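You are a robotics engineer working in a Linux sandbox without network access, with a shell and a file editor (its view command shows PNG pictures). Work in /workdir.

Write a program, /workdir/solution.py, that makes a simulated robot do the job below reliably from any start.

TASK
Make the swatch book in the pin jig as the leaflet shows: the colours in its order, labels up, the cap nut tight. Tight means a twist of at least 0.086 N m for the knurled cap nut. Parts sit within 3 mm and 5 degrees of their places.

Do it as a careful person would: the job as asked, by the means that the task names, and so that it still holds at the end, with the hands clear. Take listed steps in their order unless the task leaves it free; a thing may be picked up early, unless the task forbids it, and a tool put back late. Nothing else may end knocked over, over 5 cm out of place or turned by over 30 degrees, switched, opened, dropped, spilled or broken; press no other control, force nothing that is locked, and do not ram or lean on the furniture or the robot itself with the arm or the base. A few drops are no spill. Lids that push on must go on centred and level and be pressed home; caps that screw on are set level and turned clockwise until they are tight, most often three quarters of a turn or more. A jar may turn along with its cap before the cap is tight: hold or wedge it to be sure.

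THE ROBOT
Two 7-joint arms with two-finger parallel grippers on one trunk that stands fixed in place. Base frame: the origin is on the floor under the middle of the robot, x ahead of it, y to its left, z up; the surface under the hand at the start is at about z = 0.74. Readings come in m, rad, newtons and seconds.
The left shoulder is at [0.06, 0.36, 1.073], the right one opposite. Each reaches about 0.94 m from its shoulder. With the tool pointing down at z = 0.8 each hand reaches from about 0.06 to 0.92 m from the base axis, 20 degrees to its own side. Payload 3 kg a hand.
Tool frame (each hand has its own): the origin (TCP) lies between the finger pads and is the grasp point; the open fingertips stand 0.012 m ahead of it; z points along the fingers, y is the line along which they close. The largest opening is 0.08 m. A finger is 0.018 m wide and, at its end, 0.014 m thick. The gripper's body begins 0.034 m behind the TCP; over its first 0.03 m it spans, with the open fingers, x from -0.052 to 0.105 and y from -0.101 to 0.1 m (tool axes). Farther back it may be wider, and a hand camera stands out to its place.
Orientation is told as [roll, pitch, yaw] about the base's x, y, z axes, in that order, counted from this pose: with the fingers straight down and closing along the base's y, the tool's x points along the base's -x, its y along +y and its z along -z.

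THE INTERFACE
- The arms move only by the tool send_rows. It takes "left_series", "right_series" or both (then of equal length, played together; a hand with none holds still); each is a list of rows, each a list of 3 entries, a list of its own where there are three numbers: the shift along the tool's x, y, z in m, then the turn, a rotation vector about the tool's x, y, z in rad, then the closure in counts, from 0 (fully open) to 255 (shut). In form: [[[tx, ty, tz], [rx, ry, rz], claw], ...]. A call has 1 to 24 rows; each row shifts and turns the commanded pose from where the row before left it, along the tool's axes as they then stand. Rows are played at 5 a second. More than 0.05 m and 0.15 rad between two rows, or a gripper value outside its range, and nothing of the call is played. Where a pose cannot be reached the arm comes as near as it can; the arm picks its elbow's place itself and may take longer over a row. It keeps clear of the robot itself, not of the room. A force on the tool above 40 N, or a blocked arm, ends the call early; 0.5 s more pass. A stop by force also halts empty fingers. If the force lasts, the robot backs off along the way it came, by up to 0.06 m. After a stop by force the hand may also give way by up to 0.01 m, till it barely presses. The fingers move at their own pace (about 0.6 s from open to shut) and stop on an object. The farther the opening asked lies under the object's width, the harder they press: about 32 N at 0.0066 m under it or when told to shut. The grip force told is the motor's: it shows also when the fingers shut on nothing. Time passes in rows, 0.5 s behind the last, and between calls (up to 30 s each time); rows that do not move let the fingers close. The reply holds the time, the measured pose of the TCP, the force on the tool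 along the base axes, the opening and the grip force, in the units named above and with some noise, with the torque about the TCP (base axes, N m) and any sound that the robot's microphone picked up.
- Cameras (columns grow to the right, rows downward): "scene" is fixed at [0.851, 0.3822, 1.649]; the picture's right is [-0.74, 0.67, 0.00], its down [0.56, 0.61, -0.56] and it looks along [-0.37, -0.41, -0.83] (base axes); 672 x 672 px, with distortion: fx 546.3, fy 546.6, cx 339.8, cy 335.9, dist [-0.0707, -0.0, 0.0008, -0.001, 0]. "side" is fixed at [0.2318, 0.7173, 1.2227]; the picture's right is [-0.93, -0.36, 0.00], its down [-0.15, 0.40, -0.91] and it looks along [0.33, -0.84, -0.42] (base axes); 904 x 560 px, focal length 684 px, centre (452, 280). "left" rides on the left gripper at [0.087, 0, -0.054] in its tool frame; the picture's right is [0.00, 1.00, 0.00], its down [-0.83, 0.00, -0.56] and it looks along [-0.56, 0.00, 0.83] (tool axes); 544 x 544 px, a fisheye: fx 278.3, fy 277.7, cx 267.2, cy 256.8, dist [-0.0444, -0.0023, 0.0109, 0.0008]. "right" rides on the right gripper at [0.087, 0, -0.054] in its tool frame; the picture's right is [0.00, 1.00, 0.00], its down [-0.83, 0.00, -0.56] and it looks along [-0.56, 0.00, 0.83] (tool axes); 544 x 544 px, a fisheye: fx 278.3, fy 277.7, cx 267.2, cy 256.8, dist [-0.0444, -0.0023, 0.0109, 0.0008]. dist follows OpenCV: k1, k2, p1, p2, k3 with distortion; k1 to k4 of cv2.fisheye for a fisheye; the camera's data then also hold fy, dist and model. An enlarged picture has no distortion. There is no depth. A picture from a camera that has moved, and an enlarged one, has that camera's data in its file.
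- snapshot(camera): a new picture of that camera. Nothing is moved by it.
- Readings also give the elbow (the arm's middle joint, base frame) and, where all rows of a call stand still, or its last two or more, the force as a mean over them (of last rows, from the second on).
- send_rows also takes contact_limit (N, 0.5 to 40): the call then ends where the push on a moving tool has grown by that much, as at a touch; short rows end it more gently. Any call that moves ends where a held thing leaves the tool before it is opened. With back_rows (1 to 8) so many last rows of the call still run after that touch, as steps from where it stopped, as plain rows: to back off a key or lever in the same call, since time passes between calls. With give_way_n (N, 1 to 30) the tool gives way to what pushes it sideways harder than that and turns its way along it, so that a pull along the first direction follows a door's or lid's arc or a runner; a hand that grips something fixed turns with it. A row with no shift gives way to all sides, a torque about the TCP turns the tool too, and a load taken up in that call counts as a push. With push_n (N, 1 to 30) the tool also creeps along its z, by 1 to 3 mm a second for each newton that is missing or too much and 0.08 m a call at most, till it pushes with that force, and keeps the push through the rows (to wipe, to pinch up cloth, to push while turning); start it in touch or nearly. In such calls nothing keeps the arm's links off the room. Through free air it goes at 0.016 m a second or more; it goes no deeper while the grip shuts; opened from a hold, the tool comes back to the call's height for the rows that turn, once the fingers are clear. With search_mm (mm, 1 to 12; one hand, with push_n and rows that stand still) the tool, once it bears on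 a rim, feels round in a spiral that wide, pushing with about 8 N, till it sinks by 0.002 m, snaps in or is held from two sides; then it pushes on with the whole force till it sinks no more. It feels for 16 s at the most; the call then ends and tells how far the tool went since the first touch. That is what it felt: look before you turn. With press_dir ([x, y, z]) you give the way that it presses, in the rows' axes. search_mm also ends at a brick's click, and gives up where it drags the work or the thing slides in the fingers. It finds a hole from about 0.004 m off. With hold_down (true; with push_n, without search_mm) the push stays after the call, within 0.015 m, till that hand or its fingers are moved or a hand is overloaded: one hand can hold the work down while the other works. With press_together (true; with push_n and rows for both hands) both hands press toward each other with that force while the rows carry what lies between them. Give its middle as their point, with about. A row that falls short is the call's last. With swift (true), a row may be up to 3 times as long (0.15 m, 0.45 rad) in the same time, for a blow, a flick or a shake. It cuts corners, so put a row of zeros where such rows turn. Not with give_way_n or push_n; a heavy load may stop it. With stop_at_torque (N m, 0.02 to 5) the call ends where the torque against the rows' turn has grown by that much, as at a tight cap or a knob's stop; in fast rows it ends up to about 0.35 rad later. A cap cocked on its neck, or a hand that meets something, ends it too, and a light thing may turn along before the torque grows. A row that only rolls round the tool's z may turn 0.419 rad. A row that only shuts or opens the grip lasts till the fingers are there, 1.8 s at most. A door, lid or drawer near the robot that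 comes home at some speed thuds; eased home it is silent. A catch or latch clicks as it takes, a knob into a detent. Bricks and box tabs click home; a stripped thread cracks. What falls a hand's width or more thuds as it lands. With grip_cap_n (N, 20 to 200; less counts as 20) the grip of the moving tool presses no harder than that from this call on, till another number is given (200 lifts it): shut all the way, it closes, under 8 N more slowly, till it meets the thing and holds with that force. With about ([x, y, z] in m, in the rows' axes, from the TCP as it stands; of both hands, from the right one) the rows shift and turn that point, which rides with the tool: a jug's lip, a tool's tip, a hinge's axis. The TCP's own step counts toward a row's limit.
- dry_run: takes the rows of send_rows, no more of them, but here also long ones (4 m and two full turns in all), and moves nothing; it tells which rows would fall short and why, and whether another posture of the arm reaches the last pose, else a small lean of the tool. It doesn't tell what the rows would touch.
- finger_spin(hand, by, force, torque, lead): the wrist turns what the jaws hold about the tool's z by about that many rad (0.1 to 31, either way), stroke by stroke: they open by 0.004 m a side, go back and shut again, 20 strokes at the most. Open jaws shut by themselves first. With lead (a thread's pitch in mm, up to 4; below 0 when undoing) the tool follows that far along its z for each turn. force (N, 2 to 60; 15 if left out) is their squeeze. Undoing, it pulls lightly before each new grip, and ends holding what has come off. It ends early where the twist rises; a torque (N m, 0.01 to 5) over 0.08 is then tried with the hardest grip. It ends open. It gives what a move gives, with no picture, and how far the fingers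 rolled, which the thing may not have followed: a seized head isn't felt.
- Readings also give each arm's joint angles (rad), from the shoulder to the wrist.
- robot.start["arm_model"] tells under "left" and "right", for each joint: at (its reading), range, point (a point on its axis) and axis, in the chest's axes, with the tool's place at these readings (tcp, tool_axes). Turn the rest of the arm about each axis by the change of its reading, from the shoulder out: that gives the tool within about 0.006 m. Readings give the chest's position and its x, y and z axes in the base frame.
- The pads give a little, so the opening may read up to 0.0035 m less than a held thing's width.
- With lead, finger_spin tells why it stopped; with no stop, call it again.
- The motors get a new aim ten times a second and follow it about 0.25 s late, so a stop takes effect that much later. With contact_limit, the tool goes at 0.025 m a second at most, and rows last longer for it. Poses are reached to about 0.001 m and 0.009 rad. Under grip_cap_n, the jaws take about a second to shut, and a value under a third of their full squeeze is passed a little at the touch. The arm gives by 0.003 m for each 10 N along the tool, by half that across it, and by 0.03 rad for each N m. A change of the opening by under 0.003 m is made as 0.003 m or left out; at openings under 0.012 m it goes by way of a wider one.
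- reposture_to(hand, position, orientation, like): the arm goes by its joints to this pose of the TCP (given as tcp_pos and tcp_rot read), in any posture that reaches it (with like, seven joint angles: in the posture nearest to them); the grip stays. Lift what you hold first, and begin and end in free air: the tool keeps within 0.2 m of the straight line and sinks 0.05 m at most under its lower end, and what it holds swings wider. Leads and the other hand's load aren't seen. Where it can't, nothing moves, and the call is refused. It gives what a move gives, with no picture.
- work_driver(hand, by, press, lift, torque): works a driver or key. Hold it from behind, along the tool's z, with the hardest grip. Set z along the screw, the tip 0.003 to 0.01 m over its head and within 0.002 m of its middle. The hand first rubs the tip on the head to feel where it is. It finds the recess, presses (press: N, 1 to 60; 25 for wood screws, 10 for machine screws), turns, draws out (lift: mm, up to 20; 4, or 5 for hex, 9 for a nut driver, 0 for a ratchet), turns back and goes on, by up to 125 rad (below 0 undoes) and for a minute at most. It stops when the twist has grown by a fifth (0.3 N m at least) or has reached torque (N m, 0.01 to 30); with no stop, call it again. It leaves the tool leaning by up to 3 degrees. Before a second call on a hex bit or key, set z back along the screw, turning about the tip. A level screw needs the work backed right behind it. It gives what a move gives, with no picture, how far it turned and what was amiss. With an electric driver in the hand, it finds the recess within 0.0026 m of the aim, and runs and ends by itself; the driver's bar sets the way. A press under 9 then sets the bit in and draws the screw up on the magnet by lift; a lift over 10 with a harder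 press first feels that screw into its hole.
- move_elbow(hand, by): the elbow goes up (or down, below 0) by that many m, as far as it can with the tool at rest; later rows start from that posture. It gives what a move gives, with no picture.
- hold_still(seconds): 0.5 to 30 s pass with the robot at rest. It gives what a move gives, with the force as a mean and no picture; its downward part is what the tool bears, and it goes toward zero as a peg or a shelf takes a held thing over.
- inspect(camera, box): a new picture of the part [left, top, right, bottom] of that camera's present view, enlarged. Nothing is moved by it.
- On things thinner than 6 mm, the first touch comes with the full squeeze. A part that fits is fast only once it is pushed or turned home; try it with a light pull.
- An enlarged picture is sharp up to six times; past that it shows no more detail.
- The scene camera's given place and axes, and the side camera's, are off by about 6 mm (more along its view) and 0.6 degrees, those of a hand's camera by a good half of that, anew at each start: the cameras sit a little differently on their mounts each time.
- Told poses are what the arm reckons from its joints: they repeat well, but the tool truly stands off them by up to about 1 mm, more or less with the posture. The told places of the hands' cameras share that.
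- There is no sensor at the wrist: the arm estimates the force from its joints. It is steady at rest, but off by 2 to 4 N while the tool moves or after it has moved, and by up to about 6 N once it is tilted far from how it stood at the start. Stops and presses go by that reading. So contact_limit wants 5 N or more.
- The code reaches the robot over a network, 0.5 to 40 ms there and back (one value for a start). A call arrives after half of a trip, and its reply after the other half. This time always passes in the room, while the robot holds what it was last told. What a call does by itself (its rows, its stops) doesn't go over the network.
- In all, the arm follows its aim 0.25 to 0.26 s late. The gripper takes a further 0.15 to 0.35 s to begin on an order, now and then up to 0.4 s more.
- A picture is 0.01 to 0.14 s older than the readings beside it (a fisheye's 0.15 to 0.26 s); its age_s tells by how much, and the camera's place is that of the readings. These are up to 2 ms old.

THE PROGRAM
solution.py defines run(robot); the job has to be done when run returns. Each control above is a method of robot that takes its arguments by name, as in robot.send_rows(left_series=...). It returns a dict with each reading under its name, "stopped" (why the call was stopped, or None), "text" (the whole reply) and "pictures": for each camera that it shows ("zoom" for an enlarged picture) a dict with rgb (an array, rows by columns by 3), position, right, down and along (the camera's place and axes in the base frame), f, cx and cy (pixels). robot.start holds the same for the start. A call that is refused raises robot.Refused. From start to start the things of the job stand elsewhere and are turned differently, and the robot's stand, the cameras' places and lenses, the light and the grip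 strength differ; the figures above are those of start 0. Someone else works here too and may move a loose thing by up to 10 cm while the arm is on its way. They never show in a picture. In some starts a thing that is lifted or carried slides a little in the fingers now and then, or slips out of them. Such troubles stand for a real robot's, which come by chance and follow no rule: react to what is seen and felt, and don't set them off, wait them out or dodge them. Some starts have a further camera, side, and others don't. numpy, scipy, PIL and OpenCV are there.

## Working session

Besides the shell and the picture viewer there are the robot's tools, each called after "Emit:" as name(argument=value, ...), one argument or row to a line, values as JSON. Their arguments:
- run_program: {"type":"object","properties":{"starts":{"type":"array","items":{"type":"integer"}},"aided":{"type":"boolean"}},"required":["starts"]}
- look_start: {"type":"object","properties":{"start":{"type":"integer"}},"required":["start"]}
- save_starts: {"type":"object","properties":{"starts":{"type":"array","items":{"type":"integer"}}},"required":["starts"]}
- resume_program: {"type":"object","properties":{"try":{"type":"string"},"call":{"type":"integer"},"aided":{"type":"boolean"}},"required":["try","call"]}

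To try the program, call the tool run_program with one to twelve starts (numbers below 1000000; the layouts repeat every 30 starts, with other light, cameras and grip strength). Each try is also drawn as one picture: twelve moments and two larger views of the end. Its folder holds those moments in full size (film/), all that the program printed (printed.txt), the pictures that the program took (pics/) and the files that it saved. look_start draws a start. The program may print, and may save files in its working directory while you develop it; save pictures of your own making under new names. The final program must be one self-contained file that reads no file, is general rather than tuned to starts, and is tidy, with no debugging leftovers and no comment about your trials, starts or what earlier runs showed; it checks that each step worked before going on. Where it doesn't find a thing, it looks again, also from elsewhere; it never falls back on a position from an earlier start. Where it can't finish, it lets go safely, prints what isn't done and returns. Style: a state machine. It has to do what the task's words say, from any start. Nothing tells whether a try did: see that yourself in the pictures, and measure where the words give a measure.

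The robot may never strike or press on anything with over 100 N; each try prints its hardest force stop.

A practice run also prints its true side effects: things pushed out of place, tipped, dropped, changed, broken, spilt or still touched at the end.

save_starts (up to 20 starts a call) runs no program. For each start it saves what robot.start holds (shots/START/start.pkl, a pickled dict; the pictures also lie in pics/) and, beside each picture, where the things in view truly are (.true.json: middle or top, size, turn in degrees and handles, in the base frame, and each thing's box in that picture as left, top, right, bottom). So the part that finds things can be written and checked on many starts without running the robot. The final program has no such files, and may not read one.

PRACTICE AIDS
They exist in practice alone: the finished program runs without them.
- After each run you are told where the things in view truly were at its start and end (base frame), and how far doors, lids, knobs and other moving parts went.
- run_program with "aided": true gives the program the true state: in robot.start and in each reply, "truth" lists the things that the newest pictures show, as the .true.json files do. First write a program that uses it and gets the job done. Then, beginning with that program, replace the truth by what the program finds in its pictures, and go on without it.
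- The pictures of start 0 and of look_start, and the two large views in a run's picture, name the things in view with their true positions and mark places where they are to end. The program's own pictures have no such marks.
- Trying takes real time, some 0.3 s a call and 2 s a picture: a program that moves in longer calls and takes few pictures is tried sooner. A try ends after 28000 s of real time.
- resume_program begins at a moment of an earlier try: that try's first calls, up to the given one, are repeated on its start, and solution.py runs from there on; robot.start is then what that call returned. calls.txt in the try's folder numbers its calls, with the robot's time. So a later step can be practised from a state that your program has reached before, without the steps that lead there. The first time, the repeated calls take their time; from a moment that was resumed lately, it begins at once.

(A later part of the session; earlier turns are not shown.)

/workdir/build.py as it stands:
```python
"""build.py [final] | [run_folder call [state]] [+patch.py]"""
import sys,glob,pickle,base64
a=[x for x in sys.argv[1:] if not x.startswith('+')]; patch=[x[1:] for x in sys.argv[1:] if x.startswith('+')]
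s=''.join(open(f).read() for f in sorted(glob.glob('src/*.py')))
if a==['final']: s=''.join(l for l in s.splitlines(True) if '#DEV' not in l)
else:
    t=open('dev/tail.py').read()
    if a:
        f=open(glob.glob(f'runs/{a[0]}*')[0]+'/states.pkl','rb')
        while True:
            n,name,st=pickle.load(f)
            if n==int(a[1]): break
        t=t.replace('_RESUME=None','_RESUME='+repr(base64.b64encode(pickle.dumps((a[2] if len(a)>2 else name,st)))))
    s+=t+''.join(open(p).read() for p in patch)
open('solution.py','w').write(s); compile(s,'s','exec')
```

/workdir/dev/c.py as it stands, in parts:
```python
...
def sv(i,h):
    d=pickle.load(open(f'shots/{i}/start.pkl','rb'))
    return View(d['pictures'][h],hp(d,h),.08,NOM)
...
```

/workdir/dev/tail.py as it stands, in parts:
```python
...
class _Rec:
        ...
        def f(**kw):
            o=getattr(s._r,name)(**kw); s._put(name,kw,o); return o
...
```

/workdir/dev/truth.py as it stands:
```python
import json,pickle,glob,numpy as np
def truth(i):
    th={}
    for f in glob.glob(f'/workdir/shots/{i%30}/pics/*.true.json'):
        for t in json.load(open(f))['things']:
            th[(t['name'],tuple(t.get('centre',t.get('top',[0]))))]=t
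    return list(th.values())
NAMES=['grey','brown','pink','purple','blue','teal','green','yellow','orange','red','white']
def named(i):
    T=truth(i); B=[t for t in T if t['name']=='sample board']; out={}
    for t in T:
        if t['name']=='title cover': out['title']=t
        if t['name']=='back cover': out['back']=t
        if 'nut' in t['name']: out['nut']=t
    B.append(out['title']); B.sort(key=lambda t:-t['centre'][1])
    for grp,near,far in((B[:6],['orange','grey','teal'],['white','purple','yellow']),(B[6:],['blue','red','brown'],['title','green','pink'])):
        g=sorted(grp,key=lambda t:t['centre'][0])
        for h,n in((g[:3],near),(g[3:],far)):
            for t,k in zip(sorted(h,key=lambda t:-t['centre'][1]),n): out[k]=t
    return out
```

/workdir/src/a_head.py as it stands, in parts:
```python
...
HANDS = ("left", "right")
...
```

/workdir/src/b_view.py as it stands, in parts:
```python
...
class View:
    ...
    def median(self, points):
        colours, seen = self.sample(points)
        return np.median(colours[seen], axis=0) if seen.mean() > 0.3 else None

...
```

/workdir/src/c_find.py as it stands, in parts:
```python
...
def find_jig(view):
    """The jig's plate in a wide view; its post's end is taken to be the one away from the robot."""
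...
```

```bash
cd /workdir && sed -n 1,290p src/f_job.py
```

```text
# ---------------------------------------------------------------- the job

class Job:
    """The state machine: each state is a method that returns the next state."""

    def __init__(self, robot):
        self.robot = robot
        self.arms = Arms(robot)
        self.todo = [BACK, *SWATCHES, TITLE, NUT]
        self.layers = 0
        self.jigs = {}          # the jig's pose as each hand reckons it
        self.tall = {}          # boxes round the things that stand near the work
        self.sighted = {}       # the latest fit of each loose part
        self.rack_places = {}
        self.felt = []          # boxes where the fingertips met something unseen
        self.hand = "right"
        self.parked = set()
        self.plan = None
        self.held = None        # the part's pose in the hand
        self.labelled = set()   # the boards that have shown a label
        self.overturned = False
        self.origin = None      # where the part may be put down for a new grip
        self.setbacks = self.looks = self.catches = 0

    def run(self):
        state = self.locate_jig
        while state is not None:
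            try:
                state = state()
            except Exception as trouble:    # whatever went wrong, the hands must not be left as they are
                print(f"{self.part}: {trouble}")
                self.setbacks += 1
                state = self.recover if self.setbacks <= MOST_SETBACKS else self.finish

    # ------------------------------------------------------------ what is known

    @property
    def part(self):
        return self.todo[0] if self.todo else NUT

    @property
    def jig(self):
        return self.jigs[self.hand]

    @property
    def seat(self):
        """Where the part is to end; the nut's frame lies in its lower face."""
        if self.part == NUT:
            return self.jig @ pose_at((HOLE_X, 0.0, BED_HEIGHT + self.layers * BOARD_THICKNESS))
        return raised(self.jig, BED_HEIGHT + (self.layers + 1) * BOARD_THICKNESS)

    @property
    def thread_left(self):
        """How far the post stands out of the book."""
        return POST_HEIGHT - (self.layers - 1) * BOARD_THICKNESS

    @property
    def has_part(self):
        return self.arms.holds(self.hand, self.plan.width)

    @property
    def planner(self):
        boards = [block(levelled(fit.pose), BOARD_LENGTH, BOARD_WIDTH)
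                  for name, fit in self.sighted.items() if name != self.part]
        rails = [block(place, RAIL_WIDTH, RAIL_PER_BOARD, side * RAIL_X, top=-BOARD_THICKNESS)
                 for place in self.rack_places.values() for side in (-1, 1)]
        plate, cover_rest = block(self.jig, PLATE_LENGTH, PLATE_WIDTH), block(self.jig, *COVER_REST)
        room = Room(self.tall.values(), [*boards, *jig_boxes(self.jig, self.layers)],
                    [plate, cover_rest, *rails, *self.felt])
        return Planner(self.arms, self.jig, room, self.part, self.seat)

    def is_seated(self, fit, height=0.005):
        ends = np.array([(-HOLE_X, 0.0, 0.0), (HOLE_X, 0.0, 0.0)])
        miss = np.abs(transform(inverse(self.seat) @ fit.pose, ends) - ends).max(axis=0)
        return fit.support > 0.55 and miss[:2].max() < 0.0028 and miss[2] < height

    # ------------------------------------------------------------ moving

    def route(self, hand, goal):
        """Waypoints up, over the free middle of the bench, where the hand turns, and down."""
        start, over_pins = self.arms.aim[hand], self.jig[2, 3] + TALL_PIN_HEIGHT + FINGERTIP
        if np.linalg.norm(turn_between(start, goal)) < 0.2 and np.linalg.norm((goal - start)[:2, 3]) < 0.03:
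            if min(start[2, 3], goal[2, 3]) > over_pins:
                return [goal]
        depth = 0.014 if self.held is None else 0.007 - self.held[2, 3] + abs(self.held[2, 1]) * BOARD_WIDTH / 2
        ends = [at_least(pose, over_pins + depth) for pose in (start, goal)]
        middle = [at_least(inward(end, self.jig), over_pins + 0.035 * (self.held is None)) for end in ends]
        return [ends[0], *middle, ends[1], goal]

    def park(self, hand):
        if hand not in self.parked:
            x, y, z = self.jigs[hand][:3, 3]
            goal = pose_at((min(x - 0.08, 0.45), y + SIDE[hand] * 0.31, z + 0.26))
            self.arms.raise_elbow(hand)
            self.arms.go(hand, *self.route(hand, goal), stride=0.045, rest=0)
            self.parked.add(hand)

    def travel(self, hand, goal, **options):
        """Takes this hand to the goal, once the other is out of the way."""
        self.park(OTHER[hand])
        self.parked.discard(hand)
        self.hand = hand
        if self.held is None:
            self.arms.raise_elbow(hand)
        self.arms.go(hand, *self.route(hand, goal), **options)

    def rise(self, height):
        self.arms.go(self.hand, raised(self.arms.aim[self.hand], height), stride=0.008, rest=0)

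    def let_go(self):
        self.arms.set_jaws(self.hand, self.plan.opening if self.plan else opening_for(BOARD_WIDTH))
        self.held = None
        self.rise(0.02)

    # ------------------------------------------------------------ looking

    def sight(self, view, parts, centre, extent):
        """Notes where the parts lie that show round the centre; tells whether the next one does."""
        if self.part == NUT:
            fits = (self.see_nut(view, pose, (0.005, 0.005, 0.0002)) for pose in self.nut_poses(view, centre, extent))
            found = next(({NUT: fit} for fit in fits if fit), {})
        else:
            found = find_boards(view, parts, centre, extent, self.sighted)
            if self.setbacks and (self.part not in found or found[self.part].support < 0.8):
                fallen = find_boards(view, [self.part], centre, extent, self.sighted, fallen=True)
                found.update({name: fit for name, fit in fallen.items() if fit.support > 0.8})
        for name, fit in found.items():
            if name == self.part or name not in self.sighted or fit.support > 0.8:
                self.sighted[name] = fit
            if name != BACK and fit.support > 0.8 and abs(fit.pose[2, 3] - RACK_TOP) < 0.006:
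                self.rack_places.setdefault(name, at_height(levelled(fit.pose), RACK_TOP))
        return self.part in found

    def nut_poses(self, view, centre, extent):
        """Where the nut may lie: on the bench or, once it has been carried, on the book, a rack or the jig."""
        room, levels = self.planner.room, (self.seat[2, 3], BENCH_Z + RACK_HEIGHT, self.jig[2, 3], BENCH_Z)
        for z in levels[-1:] if self.origin is None else levels:
            for place in find_nuts(view, centre, extent, z + NUT_HEIGHT / 2):
                hidden = room.obstacles.nearest(np.linspace(place + (0.0, 0.0, 0.007), view.pose[:3, 3], 80)) < 0.001
                if not hidden and room.ground.height(place[None])[0] > z - 0.001:
                    yield pose_at((*place[:2], z))

    def see_nut(self, view, guess, spreads, tilt=0.01):
        """The nut's fit in a close-up of where it is guessed to be; None if it is not there."""
        close_up = self.arms.close_up(self.hand, view, transform(guess, (0.0, 0.0, NUT_HEIGHT / 2)))
        fit = fit_nut(close_up, guess, (*spreads, tilt, tilt, 0.001))
        self.robot._note(f"see_nut {_P(inverse(guess) @ fit.pose)} {fit.support:.2f}")#DEV
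        return fit if fit.support > (0.5 if distance(guess, view.pose) < 0.25 else 0.15) else None

    def lies_overturned(self, view):
        """Whether the part is upside down: the nut shows its bore, or a board its label no longer."""
        pose = self.sighted[self.part].pose
        if self.part == NUT:
            return shows_bore(self.arms.close_up(self.hand, view, pose[:3, 3]), pose)
        if shows_label(self.arms.close_up(self.hand, view, transform(pose, (-0.05, -0.011, 0.0))), pose):
            self.labelled.add(self.part)
            return False
        return self.part in self.labelled

    def survey(self, place):
        """Looks down on the bench from high over a place beside the jig."""
        hand = "left" if place[1] > 0 else "right"
        self.travel(hand, self.arms.leaning_to_reach(hand, pose_at(self.jigs[hand][:3, 3] + (*place, 0.22))))
        view = self.arms.view(hand)
        self.sight(view, self.todo[:-1], view.hand_pose[:2, 3], 0.28)
        return view

    def learn_camera(self, views):
        result = calibrate(views, self.jig)
        if result is None:
            raise Setback(f"the {self.hand} camera's views of the jig do not agree")
        self.arms.mount[self.hand], self.jigs[self.hand] = result
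        self.arms.balance[self.hand] = np.mean([view.balance for view in views], axis=0)

    def look_at_jig(self, hand):
        self.travel(hand, self.arms.leaning_to_reach(hand, self.jigs[hand] @ pose_at((GRIP_X, 0.0, 0.095))))
        view = self.arms.view(hand)
        fit = fit_outline(view, PLATE, self.jig, PLATE_BLUE, (0.003, 0.003, 0.001, 0.001, 0.001, 0.02), (8, 4, 3))
        if fit.support > 0.6:
            self.jigs[hand] = at_height(levelled(0.7 * self.jig + 0.3 * fit.pose), self.jig[2, 3])
        return view

    def see_held(self):
        """Finds anew how the part lies in the hand; tells the change."""
        if not self.has_part:
            raise Setback("it slipped out of the fingers")
        view = self.arms.view(self.hand)
        if self.part == NUT:
            fit = self.see_nut(view, view.hand_pose @ self.held, (0.001, 0.001, 0.004), tilt=0.15)
        else:
            fit = fit_held_board(view, self.held, self.sighted[self.part].colour)
        if fit is None:
            raise Setback("it does not show between the fingers")
        before, self.held = self.held, inverse(view.hand_pose) @ fit.pose
        return inverse(before) @ self.held

    def nut_on_post(self):
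        """The nut's pose if it sits level on the post, else None."""
        fit = self.see_nut(self.look_at_jig(self.hand), raised(self.seat, 0.003), (0.0005, 0.002, 0.005))
        if fit is None or np.linalg.norm((fit.pose - self.seat)[:2, 3]) > 0.003:
            return None
        return levelled(fit.pose) if -0.002 < (fit.pose - self.seat)[2, 3] < self.thread_left + 0.002 else None

    # ------------------------------------------------------------ states: getting to know the bench

    def locate_jig(self):
        for hand in self.jigs:
            self.park(hand)
        for hand, shift in itertools.product(HANDS, ((0, 0, 0), (0.08, 0, 0.03), (-0.12, 0, 0), (0.04, 0, -0.03))):
            self.arms.move(hand, shifted(self.arms.aim[hand], shift))
            fit = find_jig(self.arms.view(hand))
            if fit is not None:
                self.jigs = dict.fromkeys(HANDS, at_height(levelled(fit.pose), BENCH_Z + PLATE_THICKNESS))
                return self.calibrate_cameras
        raise Setback("the jig was not found")

    def calibrate_cameras(self):
        for hand in HANDS:
            side, views = SIDE[hand], []
            for yaw in (0.9 * side, -1.3 * side, 0.0):
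                self.travel(hand, self.jigs[hand] @ pose_at((0.0, 0.0, 0.1 + 0.01 * self.setbacks), yaw, -0.1))
                views.append(self.arms.view(hand))
            self.learn_camera(views)
            self.arms.go(hand, self.arms.leaning_to_reach(hand, self.jig @ pose_at((0.005, 0.0, 0.038))),
                         stride=0.015, rest=3)
            self.learn_camera([*views, self.arms.view(hand)])
            standing, end = bench_limits(self.survey((-0.05, 0.25 * side)), self.jig, side, self.sighted.values())
            outward = pose_at((*self.jig[:2, 3], BENCH_Z), np.pi / 2 * side)
            self.tall[hand, "things"] = outward, (min(standing - 0.005, 1.0), 2.0), (-1.0, 1.0), (0.0, 1.0)
            self.tall[hand, "beyond"] = outward, (end, 2.0), (-1.0, 1.0), (0.22, 1.0)
        return self.read_leaflet

    def read_leaflet(self):
        for x, y in ((0.05, -0.03), (0.02, 0.05), (0.08, -0.1)):
            self.travel("right", pose_at(self.jig[:3, 3] + (x, y, 0.34), pitch=-0.35))
            view = self.arms.view("right")
            leaflet = find_leaflet(view, self.jig)
            order = read_order(view, leaflet) if leaflet else None
            if order:
                self.tall["leaflet"] = block(leaflet.pose, LEAFLET_HEIGHT + 0.06, LEAFLET_WIDTH + 0.01, top=0.002)
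                self.todo = [BACK, *order, TITLE, NUT]
                return self.next_part
        raise Setback("the leaflet could not be read")

    # ------------------------------------------------------------ states: fetching a part

    def next_part(self):
        self.setbacks = self.looks = self.catches = 0
        self.origin, self.felt = None, []
        return self.approach if self.part in self.sighted else self.search

    def search(self):
        last = self.sighted.pop(self.part, None)
        near = LOOKOUTS[0] if last is None else last.pose[:2, 3] - self.jig[:2, 3]
        for place in sorted(LOOKOUTS, key=lambda place: np.linalg.norm(place - near)):
            self.survey(place)
            if self.part in self.sighted:
                return self.approach
        raise Setback("it was not found")

    def make_plan(self):
        """Plans a grip on the part, or else a shove to where it can be gripped."""
        planner, fit = self.planner, self.sighted[self.part]
        is_board = self.part not in (BACK, NUT)
        resting = planner.room.resting(fit.pose) if is_board else levelled(fit.pose)
        if distance(resting, fit.pose) < 0.004 and tilt_of(inverse(resting) @ fit.pose) < 0.04:
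            fit.pose = resting
        self.plan = planner.grip(fit.pose, self.origin is not None)
        if self.plan is None and is_board and tilt_of(fit.pose) < 0.7:
            self.plan = planner.shove(fit.pose, self.origin is not None)
        self.robot._note(f"plan {_P(inverse(self.jig) @ fit.pose)} " + (f"{self.plan.hand} {_P(self.plan.pose)} {self.plan.cost:.1f} {self.plan.way}" if self.plan else "NONE"))#DEV

    def approach(self):
        """Looks at the part from close above, until it lies where the hand expects it."""
        self.looks += 1
        if self.looks > MOST_LOOKS:
            raise Setback("it could not be brought within a grip")
        if self.part != NUT and self.is_seated(self.sighted[self.part], height=POST_HEIGHT):
            if transform(inverse(self.seat) @ self.sighted[self.part].pose, (HOLE_X, 0.0, 0.0))[2] < self.thread_left:
                return self.check_board
        for hand in filter(self.arms.is_wound_up, HANDS):
            self.travel(hand, self.jig @ pose_at((-0.1, 0.0, 0.2)))
            self.arms.unwind(hand)
        self.make_plan()
        before = self.sighted[self.part].pose
        if self.plan is None:
            hand = "left" if before[1, 3] > self.jig[1, 3] else "right"
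            self.travel(hand, inward(pose_at((*before[:2, 3], self.jig[2, 3] + 0.1)), self.jig))
```

```bash
cd /workdir && sed -n 290,545p src/f_job.py
```

```text
            self.travel(hand, inward(pose_at((*before[:2, 3], self.jig[2, 3] + 0.1)), self.jig))
        else:
            self.arms.jaws[self.plan.hand] = self.plan.opening
            self.travel(self.plan.hand, raised(before @ self.plan.pose, LOOK_HEIGHT))
        view = self.arms.view(self.hand)
        if not self.sight(view, [self.part], before[:2, 3], 0.18):
            return self.search
        if distance(before, self.sighted[self.part].pose) > 0.012:
            return self.approach
        self.make_plan()
        if self.plan is None:
            raise Setback("there is no room to grip it")
        if self.plan.hand != self.hand:
            return self.approach
        self.overturned = self.part != BACK and self.lies_overturned(view)
        return self.pick if self.plan.way is None else self.shove

    def reach_down(self):
        """Lowers the hand to its planned pose, the last of the way by feel; tells whether it got there."""
        hand, arms = self.hand, self.arms
        goal = self.sighted[self.part].pose @ self.plan.pose
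        arms.jaws[hand] = self.plan.opening
        arms.raise_elbow(hand)
        near = raised(goal, 0.05 if self.setbacks else 0.022)
        arms.go(hand, *self.route(hand, raised(goal, LOOK_HEIGHT)), near, stride=0.02, rest=1)
        arms.move(hand, goal, stride=0.003, rest=1, contact_limit=7)
        return distance(arms.pose(hand), goal) < (0.004 if self.part == NUT else 0.008)

    def missed(self):
        """Notes that something is in the fingers' way here."""
        under_fingers = raised(levelled(self.arms.pose(self.hand)), -0.002)
        self.felt += [block(under_fingers, 0.004, 0.004, y=side * (self.plan.opening / 2 + 0.007)) for side in (-1, 1)]
        return Setback("the fingers did not get at it")

    def shove(self):
        hand, arms, plan, fit = self.hand, self.arms, self.plan, self.sighted[self.part]
        if not self.reach_down():
            raise self.missed()
        feel = {"contact_limit": 10}
        if plan.on_top:
            feel = arms.pressing_down(hand, 7)
            arms.move(hand, rest=6, **feel)
        arms.move(hand, shifted(arms.aim[hand], plan.way), stride=0.005, **feel)
        self.rise(0.03)
        fit.pose = self.planner.room.resting(shifted(fit.pose, plan.way))
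        return self.approach

    def close_on_part(self, hand):
        """Grips brass as firmly as it can, and a board as gently."""
        squeeze, cap = (0.012, 200) if self.part in (BACK, NUT) else (0.006, 20)
        self.arms.set_jaws(hand, max(self.plan.width - squeeze, 0.0), grip_cap_n=cap)

    def pick(self):
        pose = self.sighted[self.part].pose
        if self.part == NUT and self.overturned:
            self.plan.pose = at_height(self.plan.pose, NUT_HEIGHT + FINGERTIP - 0.004)
        if self.reach_down():
            self.close_on_part(self.hand)
        if not self.has_part:
            raise self.missed()
        self.held = inverse(self.arms.pose(self.hand)) @ pose
        if self.plan.width == BOARD_THICKNESS:
            self.held = pose_at((self.held[0, 3], 0.0, -np.hypot(*self.held[1:3, 3])),
                                roll=np.copysign(np.pi / 2, self.held[2, 1]))
        if self.part == NUT:
            self.held[1, 3] = 0.0
            self.origin = self.seat @ pose_at((-0.03, 0.0, 0.0))
        elif self.origin is None:
            self.origin = pose
        self.rise(0.02)
        return self.carry

    def carry(self):
        if self.overturned and abs(self.held[2, 1]) < 0.15:
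            return self.turn_over
        if not self.planner.fits_jig(self.hand, self.held):
            return self.put_down
        return self.place_nut if self.part == NUT else self.align

    def turn_over(self):
        """Hands the part to the other hand, which meets it from the far side: the nut tip to tip, a board beside."""
        giver, taker, arms, away = self.hand, OTHER[self.hand], self.arms, pose_at((0.0, 0.0, 0.06))
        meeting = pose_at((0.5, self.jig[1, 3] + 0.05, self.jig[2, 3] + 0.25), roll=-SIDE[giver] * np.pi / 2)
        self.travel(giver, levelled(meeting))
        arms.go(giver, meeting)
        self.see_held()
        if self.part == NUT:
            grip = pose_at((0.0, 0.0, -2 * FINGERTIP - 0.0003), roll=np.pi)
        else:
            grip = self.held @ pose_at((np.copysign(0.024, self.held[0, 3]), 0.0, -0.007), roll=np.pi)
        upright = self.held @ pose_at((0.0, 0.0, NUT_HEIGHT if self.part == NUT else -BOARD_THICKNESS), roll=np.pi)
        goal, arms.jaws[taker] = arms.pose(giver) @ grip, self.plan.opening
        self.parked.clear()
        arms.go(taker, goal @ away @ away, goal @ away)
        if arms.move(taker, goal, stride=0.004, contact_limit=10):
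            self.close_on_part(taker)
        if arms.holds(taker, self.plan.width):
            self.hand, self.held, self.overturned = taker, inverse(grip) @ upright, False
        free = OTHER[self.hand]
        arms.set_jaws(free, self.plan.opening)
        arms.go(free, arms.aim[free] @ away @ away, stride=0.015)
        self.park(free)
        arms.go(self.hand, levelled(arms.aim[self.hand]))
        return self.put_down

    # ------------------------------------------------------------ states: laying a board in

    def with_part_at(self, place):
        return self.planner.holding(self.hand, self.held, place)

    def align(self):
        self.travel(self.hand, self.with_part_at(raised(self.jig, TALL_PIN_HEIGHT + 0.0145)), stride=0.03)
        self.see_held()
        return self.lower if self.planner.fits_jig(self.hand, self.held) else self.put_down

    def lower(self):
        """Threads the board onto the post; if it keeps catching, the aim goes round the post's reckoned place."""
        hand, arms = self.hand, self.arms
        aside = circle(0.0008, count=3)[self.catches % 3] * (self.catches > 1)
        over = self.with_part_at(raised(shifted(self.jig, aside), TALL_PIN_HEIGHT + BOARD_THICKNESS + 0.003))
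        arms.go(hand, over, stride=0.005, rest=1)
        arms.settle(hand, over)
        arms.move(hand, raised(arms.aim[hand], -0.009), stride=0.002, contact_limit=8)
        shift = np.linalg.norm(transform(self.see_held(), BOARD.points) - BOARD.points, axis=1).max()
        if shift > 0.004 or arms.pose(hand)[2, 3] > over[2, 3] - 0.006:
            self.catches += 1
            raise Setback("it caught on the post or a pin")
        down = self.with_part_at(raised(self.seat, 0.0015))
        # The joints' friction can pass for a touch, so one early stop does not count.
        for _ in range(2):
            if distance(arms.pose(hand), down) > 0.004:
                arms.move(hand, down, stride=0.003, rest=1, contact_limit=8)
        self.let_go()
        return self.check_board

    def check_board(self):
        for presses_left in (2, 1, 0):
            view = self.look_at_jig(self.hand)
            fits = [fit_outline(view, BOARD, self.seat @ pose_at((0.0, 0.0, 0.06 * slope), pitch=-slope),
                                self.sighted[self.part].colour, (0.003, 0.003, 0.003, 0.03, 0.03, 0.03))
                    for slope in (0.0, 0.1, 0.2)]
            fit = self.sighted[self.part] = max(fits, key=lambda fit: round(fit.support, 1))
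            self.robot._note(f"check {_P(inverse(self.seat) @ fit.pose)} {fit.support:.2f}")#DEV
            if self.is_seated(fit):
                break
            if not presses_left or not self.is_seated(fit, height=POST_HEIGHT):
                raise Setback("it does not lie flat in the jig")
            self.press_down(fit.pose)
        self.sighted.pop(self.todo.pop(0))
        self.layers += 1
        return self.next_part

    def press_down(self, pose):
        """Frees a board that has jammed on the post, with a fingertip at each side of it."""
        hand, arms = self.hand, self.arms
        fingertips = self.arms.leaning_to_reach(hand, self.seat @ pose_at((HOLE_X, 0.0, FINGERTIP)))
        arms.jaws[hand] = 0.016
        self.travel(hand, at_height(fingertips, transform(pose, (HOLE_X, 0.0, FINGERTIP + 0.008))[2]))
        arms.move(hand, fingertips, stride=0.002, contact_limit=10)
        self.rise(0.02)

    # ------------------------------------------------------------ states: the cap nut

    def place_nut(self):
        """Feels the nut onto the post's tip and lets go, so that it settles level on the thread."""
        hand, arms, tip = self.hand, self.arms, raised(self.seat, self.thread_left)
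        self.travel(hand, raised(self.with_part_at(tip), 0.014))
        expected = self.held
        change = self.see_held()
        if tilt_of(change) > 0.12:
            return self.put_down
        self.held = expected @ pose_at(change[:3, 3])
        over = raised(self.with_part_at(tip), 0.003)
        arms.go(hand, over, stride=0.004, rest=1)
        arms.settle(hand, over, 0.0006)
        arms.move(hand, rest=10, search_mm=4, **arms.pressing_down(hand, 6))
        if arms.pose(hand)[2, 3] > over[2, 3] - 0.0035:
            raise Setback("it did not find the post")
        self.let_go()
        return self.screw_down

    def reach_round_nut(self):
        """Sets the open fingers round the nut on the post."""
        hand, arms, nut = self.hand, self.arms, self.nut_on_post()
        if nut is None:
            raise Setback("it is not on the post")
        goal = at_height(nut, max(nut[2, 3] - 0.001, self.seat[2, 3]) + NUT_GRIP_HEIGHT) @ pose_at(yaw=1.2)
        self.travel(hand, raised(goal, 0.025))
        arms.go(hand, goal, stride=0.005)
        arms.settle(hand, goal)

    def screw_down(self):
        for _ in range(5):
            self.reach_round_nut()
            if self.arms.spin(self.hand, 15.0, SNUG_TORQUE, THREAD_PITCH):
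                return self.tighten
        raise Setback("it does not come down on the title cover")

    def tighten(self):
        """Twists the nut until the wrist feels the torque; a weak grip slips, and has to do with less."""
        for torque in TIGHT_TORQUES:
            self.reach_round_nut()
            if self.arms.spin(self.hand, 2.5, torque, 0.0):
                return self.check_nut
            self.screw_down()
        raise Setback("it does not get tight")

    def check_nut(self):
        nut = self.nut_on_post()
        if nut is None or nut[2, 3] > self.seat[2, 3] + 0.003:
            raise Setback("it is not screwed home")
        self.todo.pop(0)
        return self.finish

    def finish(self):
        """Leaves with the hands empty and clear, whether the book is done or not."""
        steps = [self.put_down if self.has_part else self.let_go] if self.held is not None else []
        for step in [*steps, *(partial(self.park, hand) for hand in self.jigs)]:
            with suppress(Setback, self.robot.Refused):
                step()
        print("Not done: " + ", ".join(self.todo) if self.todo else "The swatch book is done.")

    # ------------------------------------------------------------ states: setbacks

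    def recover(self):
        self.looks = 0
        if "leaflet" not in self.tall:
            return self.locate_jig
        if self.held is not None:
            if self.has_part:
                return self.carry if self.setbacks % 2 else self.put_down
            self.sighted[self.part].pose = self.arms.pose(self.hand) @ self.held
        self.let_go()
        return self.screw_down if self.part == NUT and self.nut_on_post() is not None else self.search

    def put_down(self):
        """Lays the part on a free place, to take it anew; one that hangs aslant is left to tip over flat."""
        hand, planner, roll = self.hand, self.planner, 0.8 * np.arcsin(np.clip(self.held[2, 1], -1.0, 1.0))
        hinge = pose_at((0.0, -np.sign(roll) * BOARD_WIDTH / 2, 0.0))
        aslant = hinge @ pose_at(roll=roll) @ inverse(hinge)
        places = [self.origin]
        if self.part not in (BACK, NUT):
            places += [place for name, place in self.rack_places.items() if name not in self.todo]
        place = min(places, key=lambda place: distance(place, self.arms.pose(hand)) + planner.tightness(
            hand, raised(self.with_part_at(place @ aslant), 0.005), self.plan.width, self.plan.opening))
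        self.travel(hand, raised(self.with_part_at(place @ aslant), 0.02))
        self.arms.move(hand, self.with_part_at(place @ aslant), stride=0.002, rest=1, contact_limit=7)
        self.let_go()
        self.sighted[self.part].pose = place
        return self.approach


def run(robot):
    Job(robot).run()
```

```bash
cd /workdir && cat > dev/ex.py <<'E'
from c import *
import sys
for i in range(int(sys.argv[1]),int(sys.argv[2])):
    out=[]
    for h in HANDS:
        try:
            v=sv(i,h); f=find_jig(v)
            g=cv2.cvtColor(np.asarray(v.picture['rgb'],np.uint8),cv2.COLOR_RGB2GRAY).astype(float)
            noise=np.median(np.abs(g-cv2.blur(g,(3,3)))[v.open>0])
            sat=np.mean((np.asarray(v.picture['rgb']).max(2)>=254)[v.open>0])
            out.append(f"{h[0]} {np.round(v.balance,2)} n{noise:.1f} s{sat:.2f} j{'-' if f is None else round(f.support,2)}")
        except Exception as e: out.append(f"{h} ERR {e}")
    print(i,i%30,' | '.join(out))
E
python dev/ex.py 1000 1020
```

```text
1000 10 l [ 4.7  -0.08 -0.04] n1.6 s0.00 j0.85 | r [ 4.4  -0.04 -0.03] n1.1 s0.00 j0.92
1001 11 l [4.76 0.01 0.03] n0.8 s0.00 j0.99 | r [4.62 0.01 0.02] n1.0 s0.00 j0.98
1002 12 l [4.93 0.03 0.05] n1.1 s0.03 j0.99 | r [4.55 0.02 0.02] n1.1 s0.00 j0.98
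1003 13 l [ 4.88  0.01 -0.02] n0.7 s0.02 j0.97 | r [ 4.69  0.02 -0.01] n0.8 s0.01 j0.96
1004 14 l [ 4.4  -0.06 -0.08] n1.6 s0.00 j0.96 | r [ 4.53 -0.09 -0.07] n1.6 s0.00 j0.95
1005 15 l [ 4.64 -0.02 -0.07] n1.9 s0.00 j1.0 | r [ 4.57 -0.06 -0.06] n0.9 s0.00 j0.95
1006 16 l [ 4.33 -0.07 -0.1 ] n1.3 s0.00 j0.99 | r [ 4.52 -0.08 -0.1 ] n0.8 s0.01 j0.95
1007 17 l [ 4.74 -0.04 -0.01] n1.4 s0.00 j0.96 | r [ 4.45 -0.01 -0.01] n0.9 s0.00 j0.98
1008 18 l [ 4.46 -0.02  0.01] n1.2 s0.00 j0.85 | r [ 4.49 -0.   -0.  ] n0.9 s0.00 j1.0
1009 19 l [ 4.45 -0.02 -0.02] n0.9 s0.00 j0.99 | r [ 4.51 -0.05 -0.04] n0.7 s0.00 j0.97
1010 20 l [ 4.87 -0.09 -0.03] n1.1 s0.01 j0.99 | r [ 4.79 -0.03 -0.01] n0.8 s0.01 j0.96
1011 21 l [4.61 0.   0.  ] n0.8 s0.00 j0.97 | r [ 4.43  0.02 -0.  ] n0.9 s0.00 j0.98
1012 22 l [ 4.51 -0.04 -0.01] n1.6 s0.00 j0.98 | r [ 4.65 -0.01 -0.04] n1.2 s0.00 j0.98
1013 23 l [ 4.72 -0.03 -0.08] n1.1 s0.00 j0.98 | r [ 4.71 -0.03 -0.06] n0.6 s0.00 j0.96
1014 24 l [ 4.63 -0.02 -0.07] n1.1 s0.00 j0.99 | r [ 4.43 -0.06 -0.09] n0.9 s0.00 j0.96
1015 25 l [ 4.67 -0.01 -0.04] n1.1 s0.00 j0.97 | r [ 4.37 -0.03 -0.01] n1.0 s0.00 j0.97
1016 26 l [4.57 0.02 0.05] n1.6 s0.00 j1.0 | r [4.54 0.01 0.02] n1.0 s0.00 j0.98
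1017 27 l [ 4.54 -0.04 -0.09] n0.8 s0.00 j0.98 | r [ 4.4  -0.06 -0.11] n0.9 s0.00 j0.91
1018 28 l [4.35 0.01 0.02] n1.3 s0.00 j0.94 | r [ 4.43 -0.    0.02] n1.0 s0.00 j0.96
1019 29 l [ 4.65 -0.01 -0.03] n0.8 s0.00 j0.98 | r [ 4.84 -0.02 -0.05] n1.2 s0.02 j0.98
```

```bash
cd /workdir && python build.py && python dev/lint.py
```

```text
unused ['bool', 'str'] long []
```

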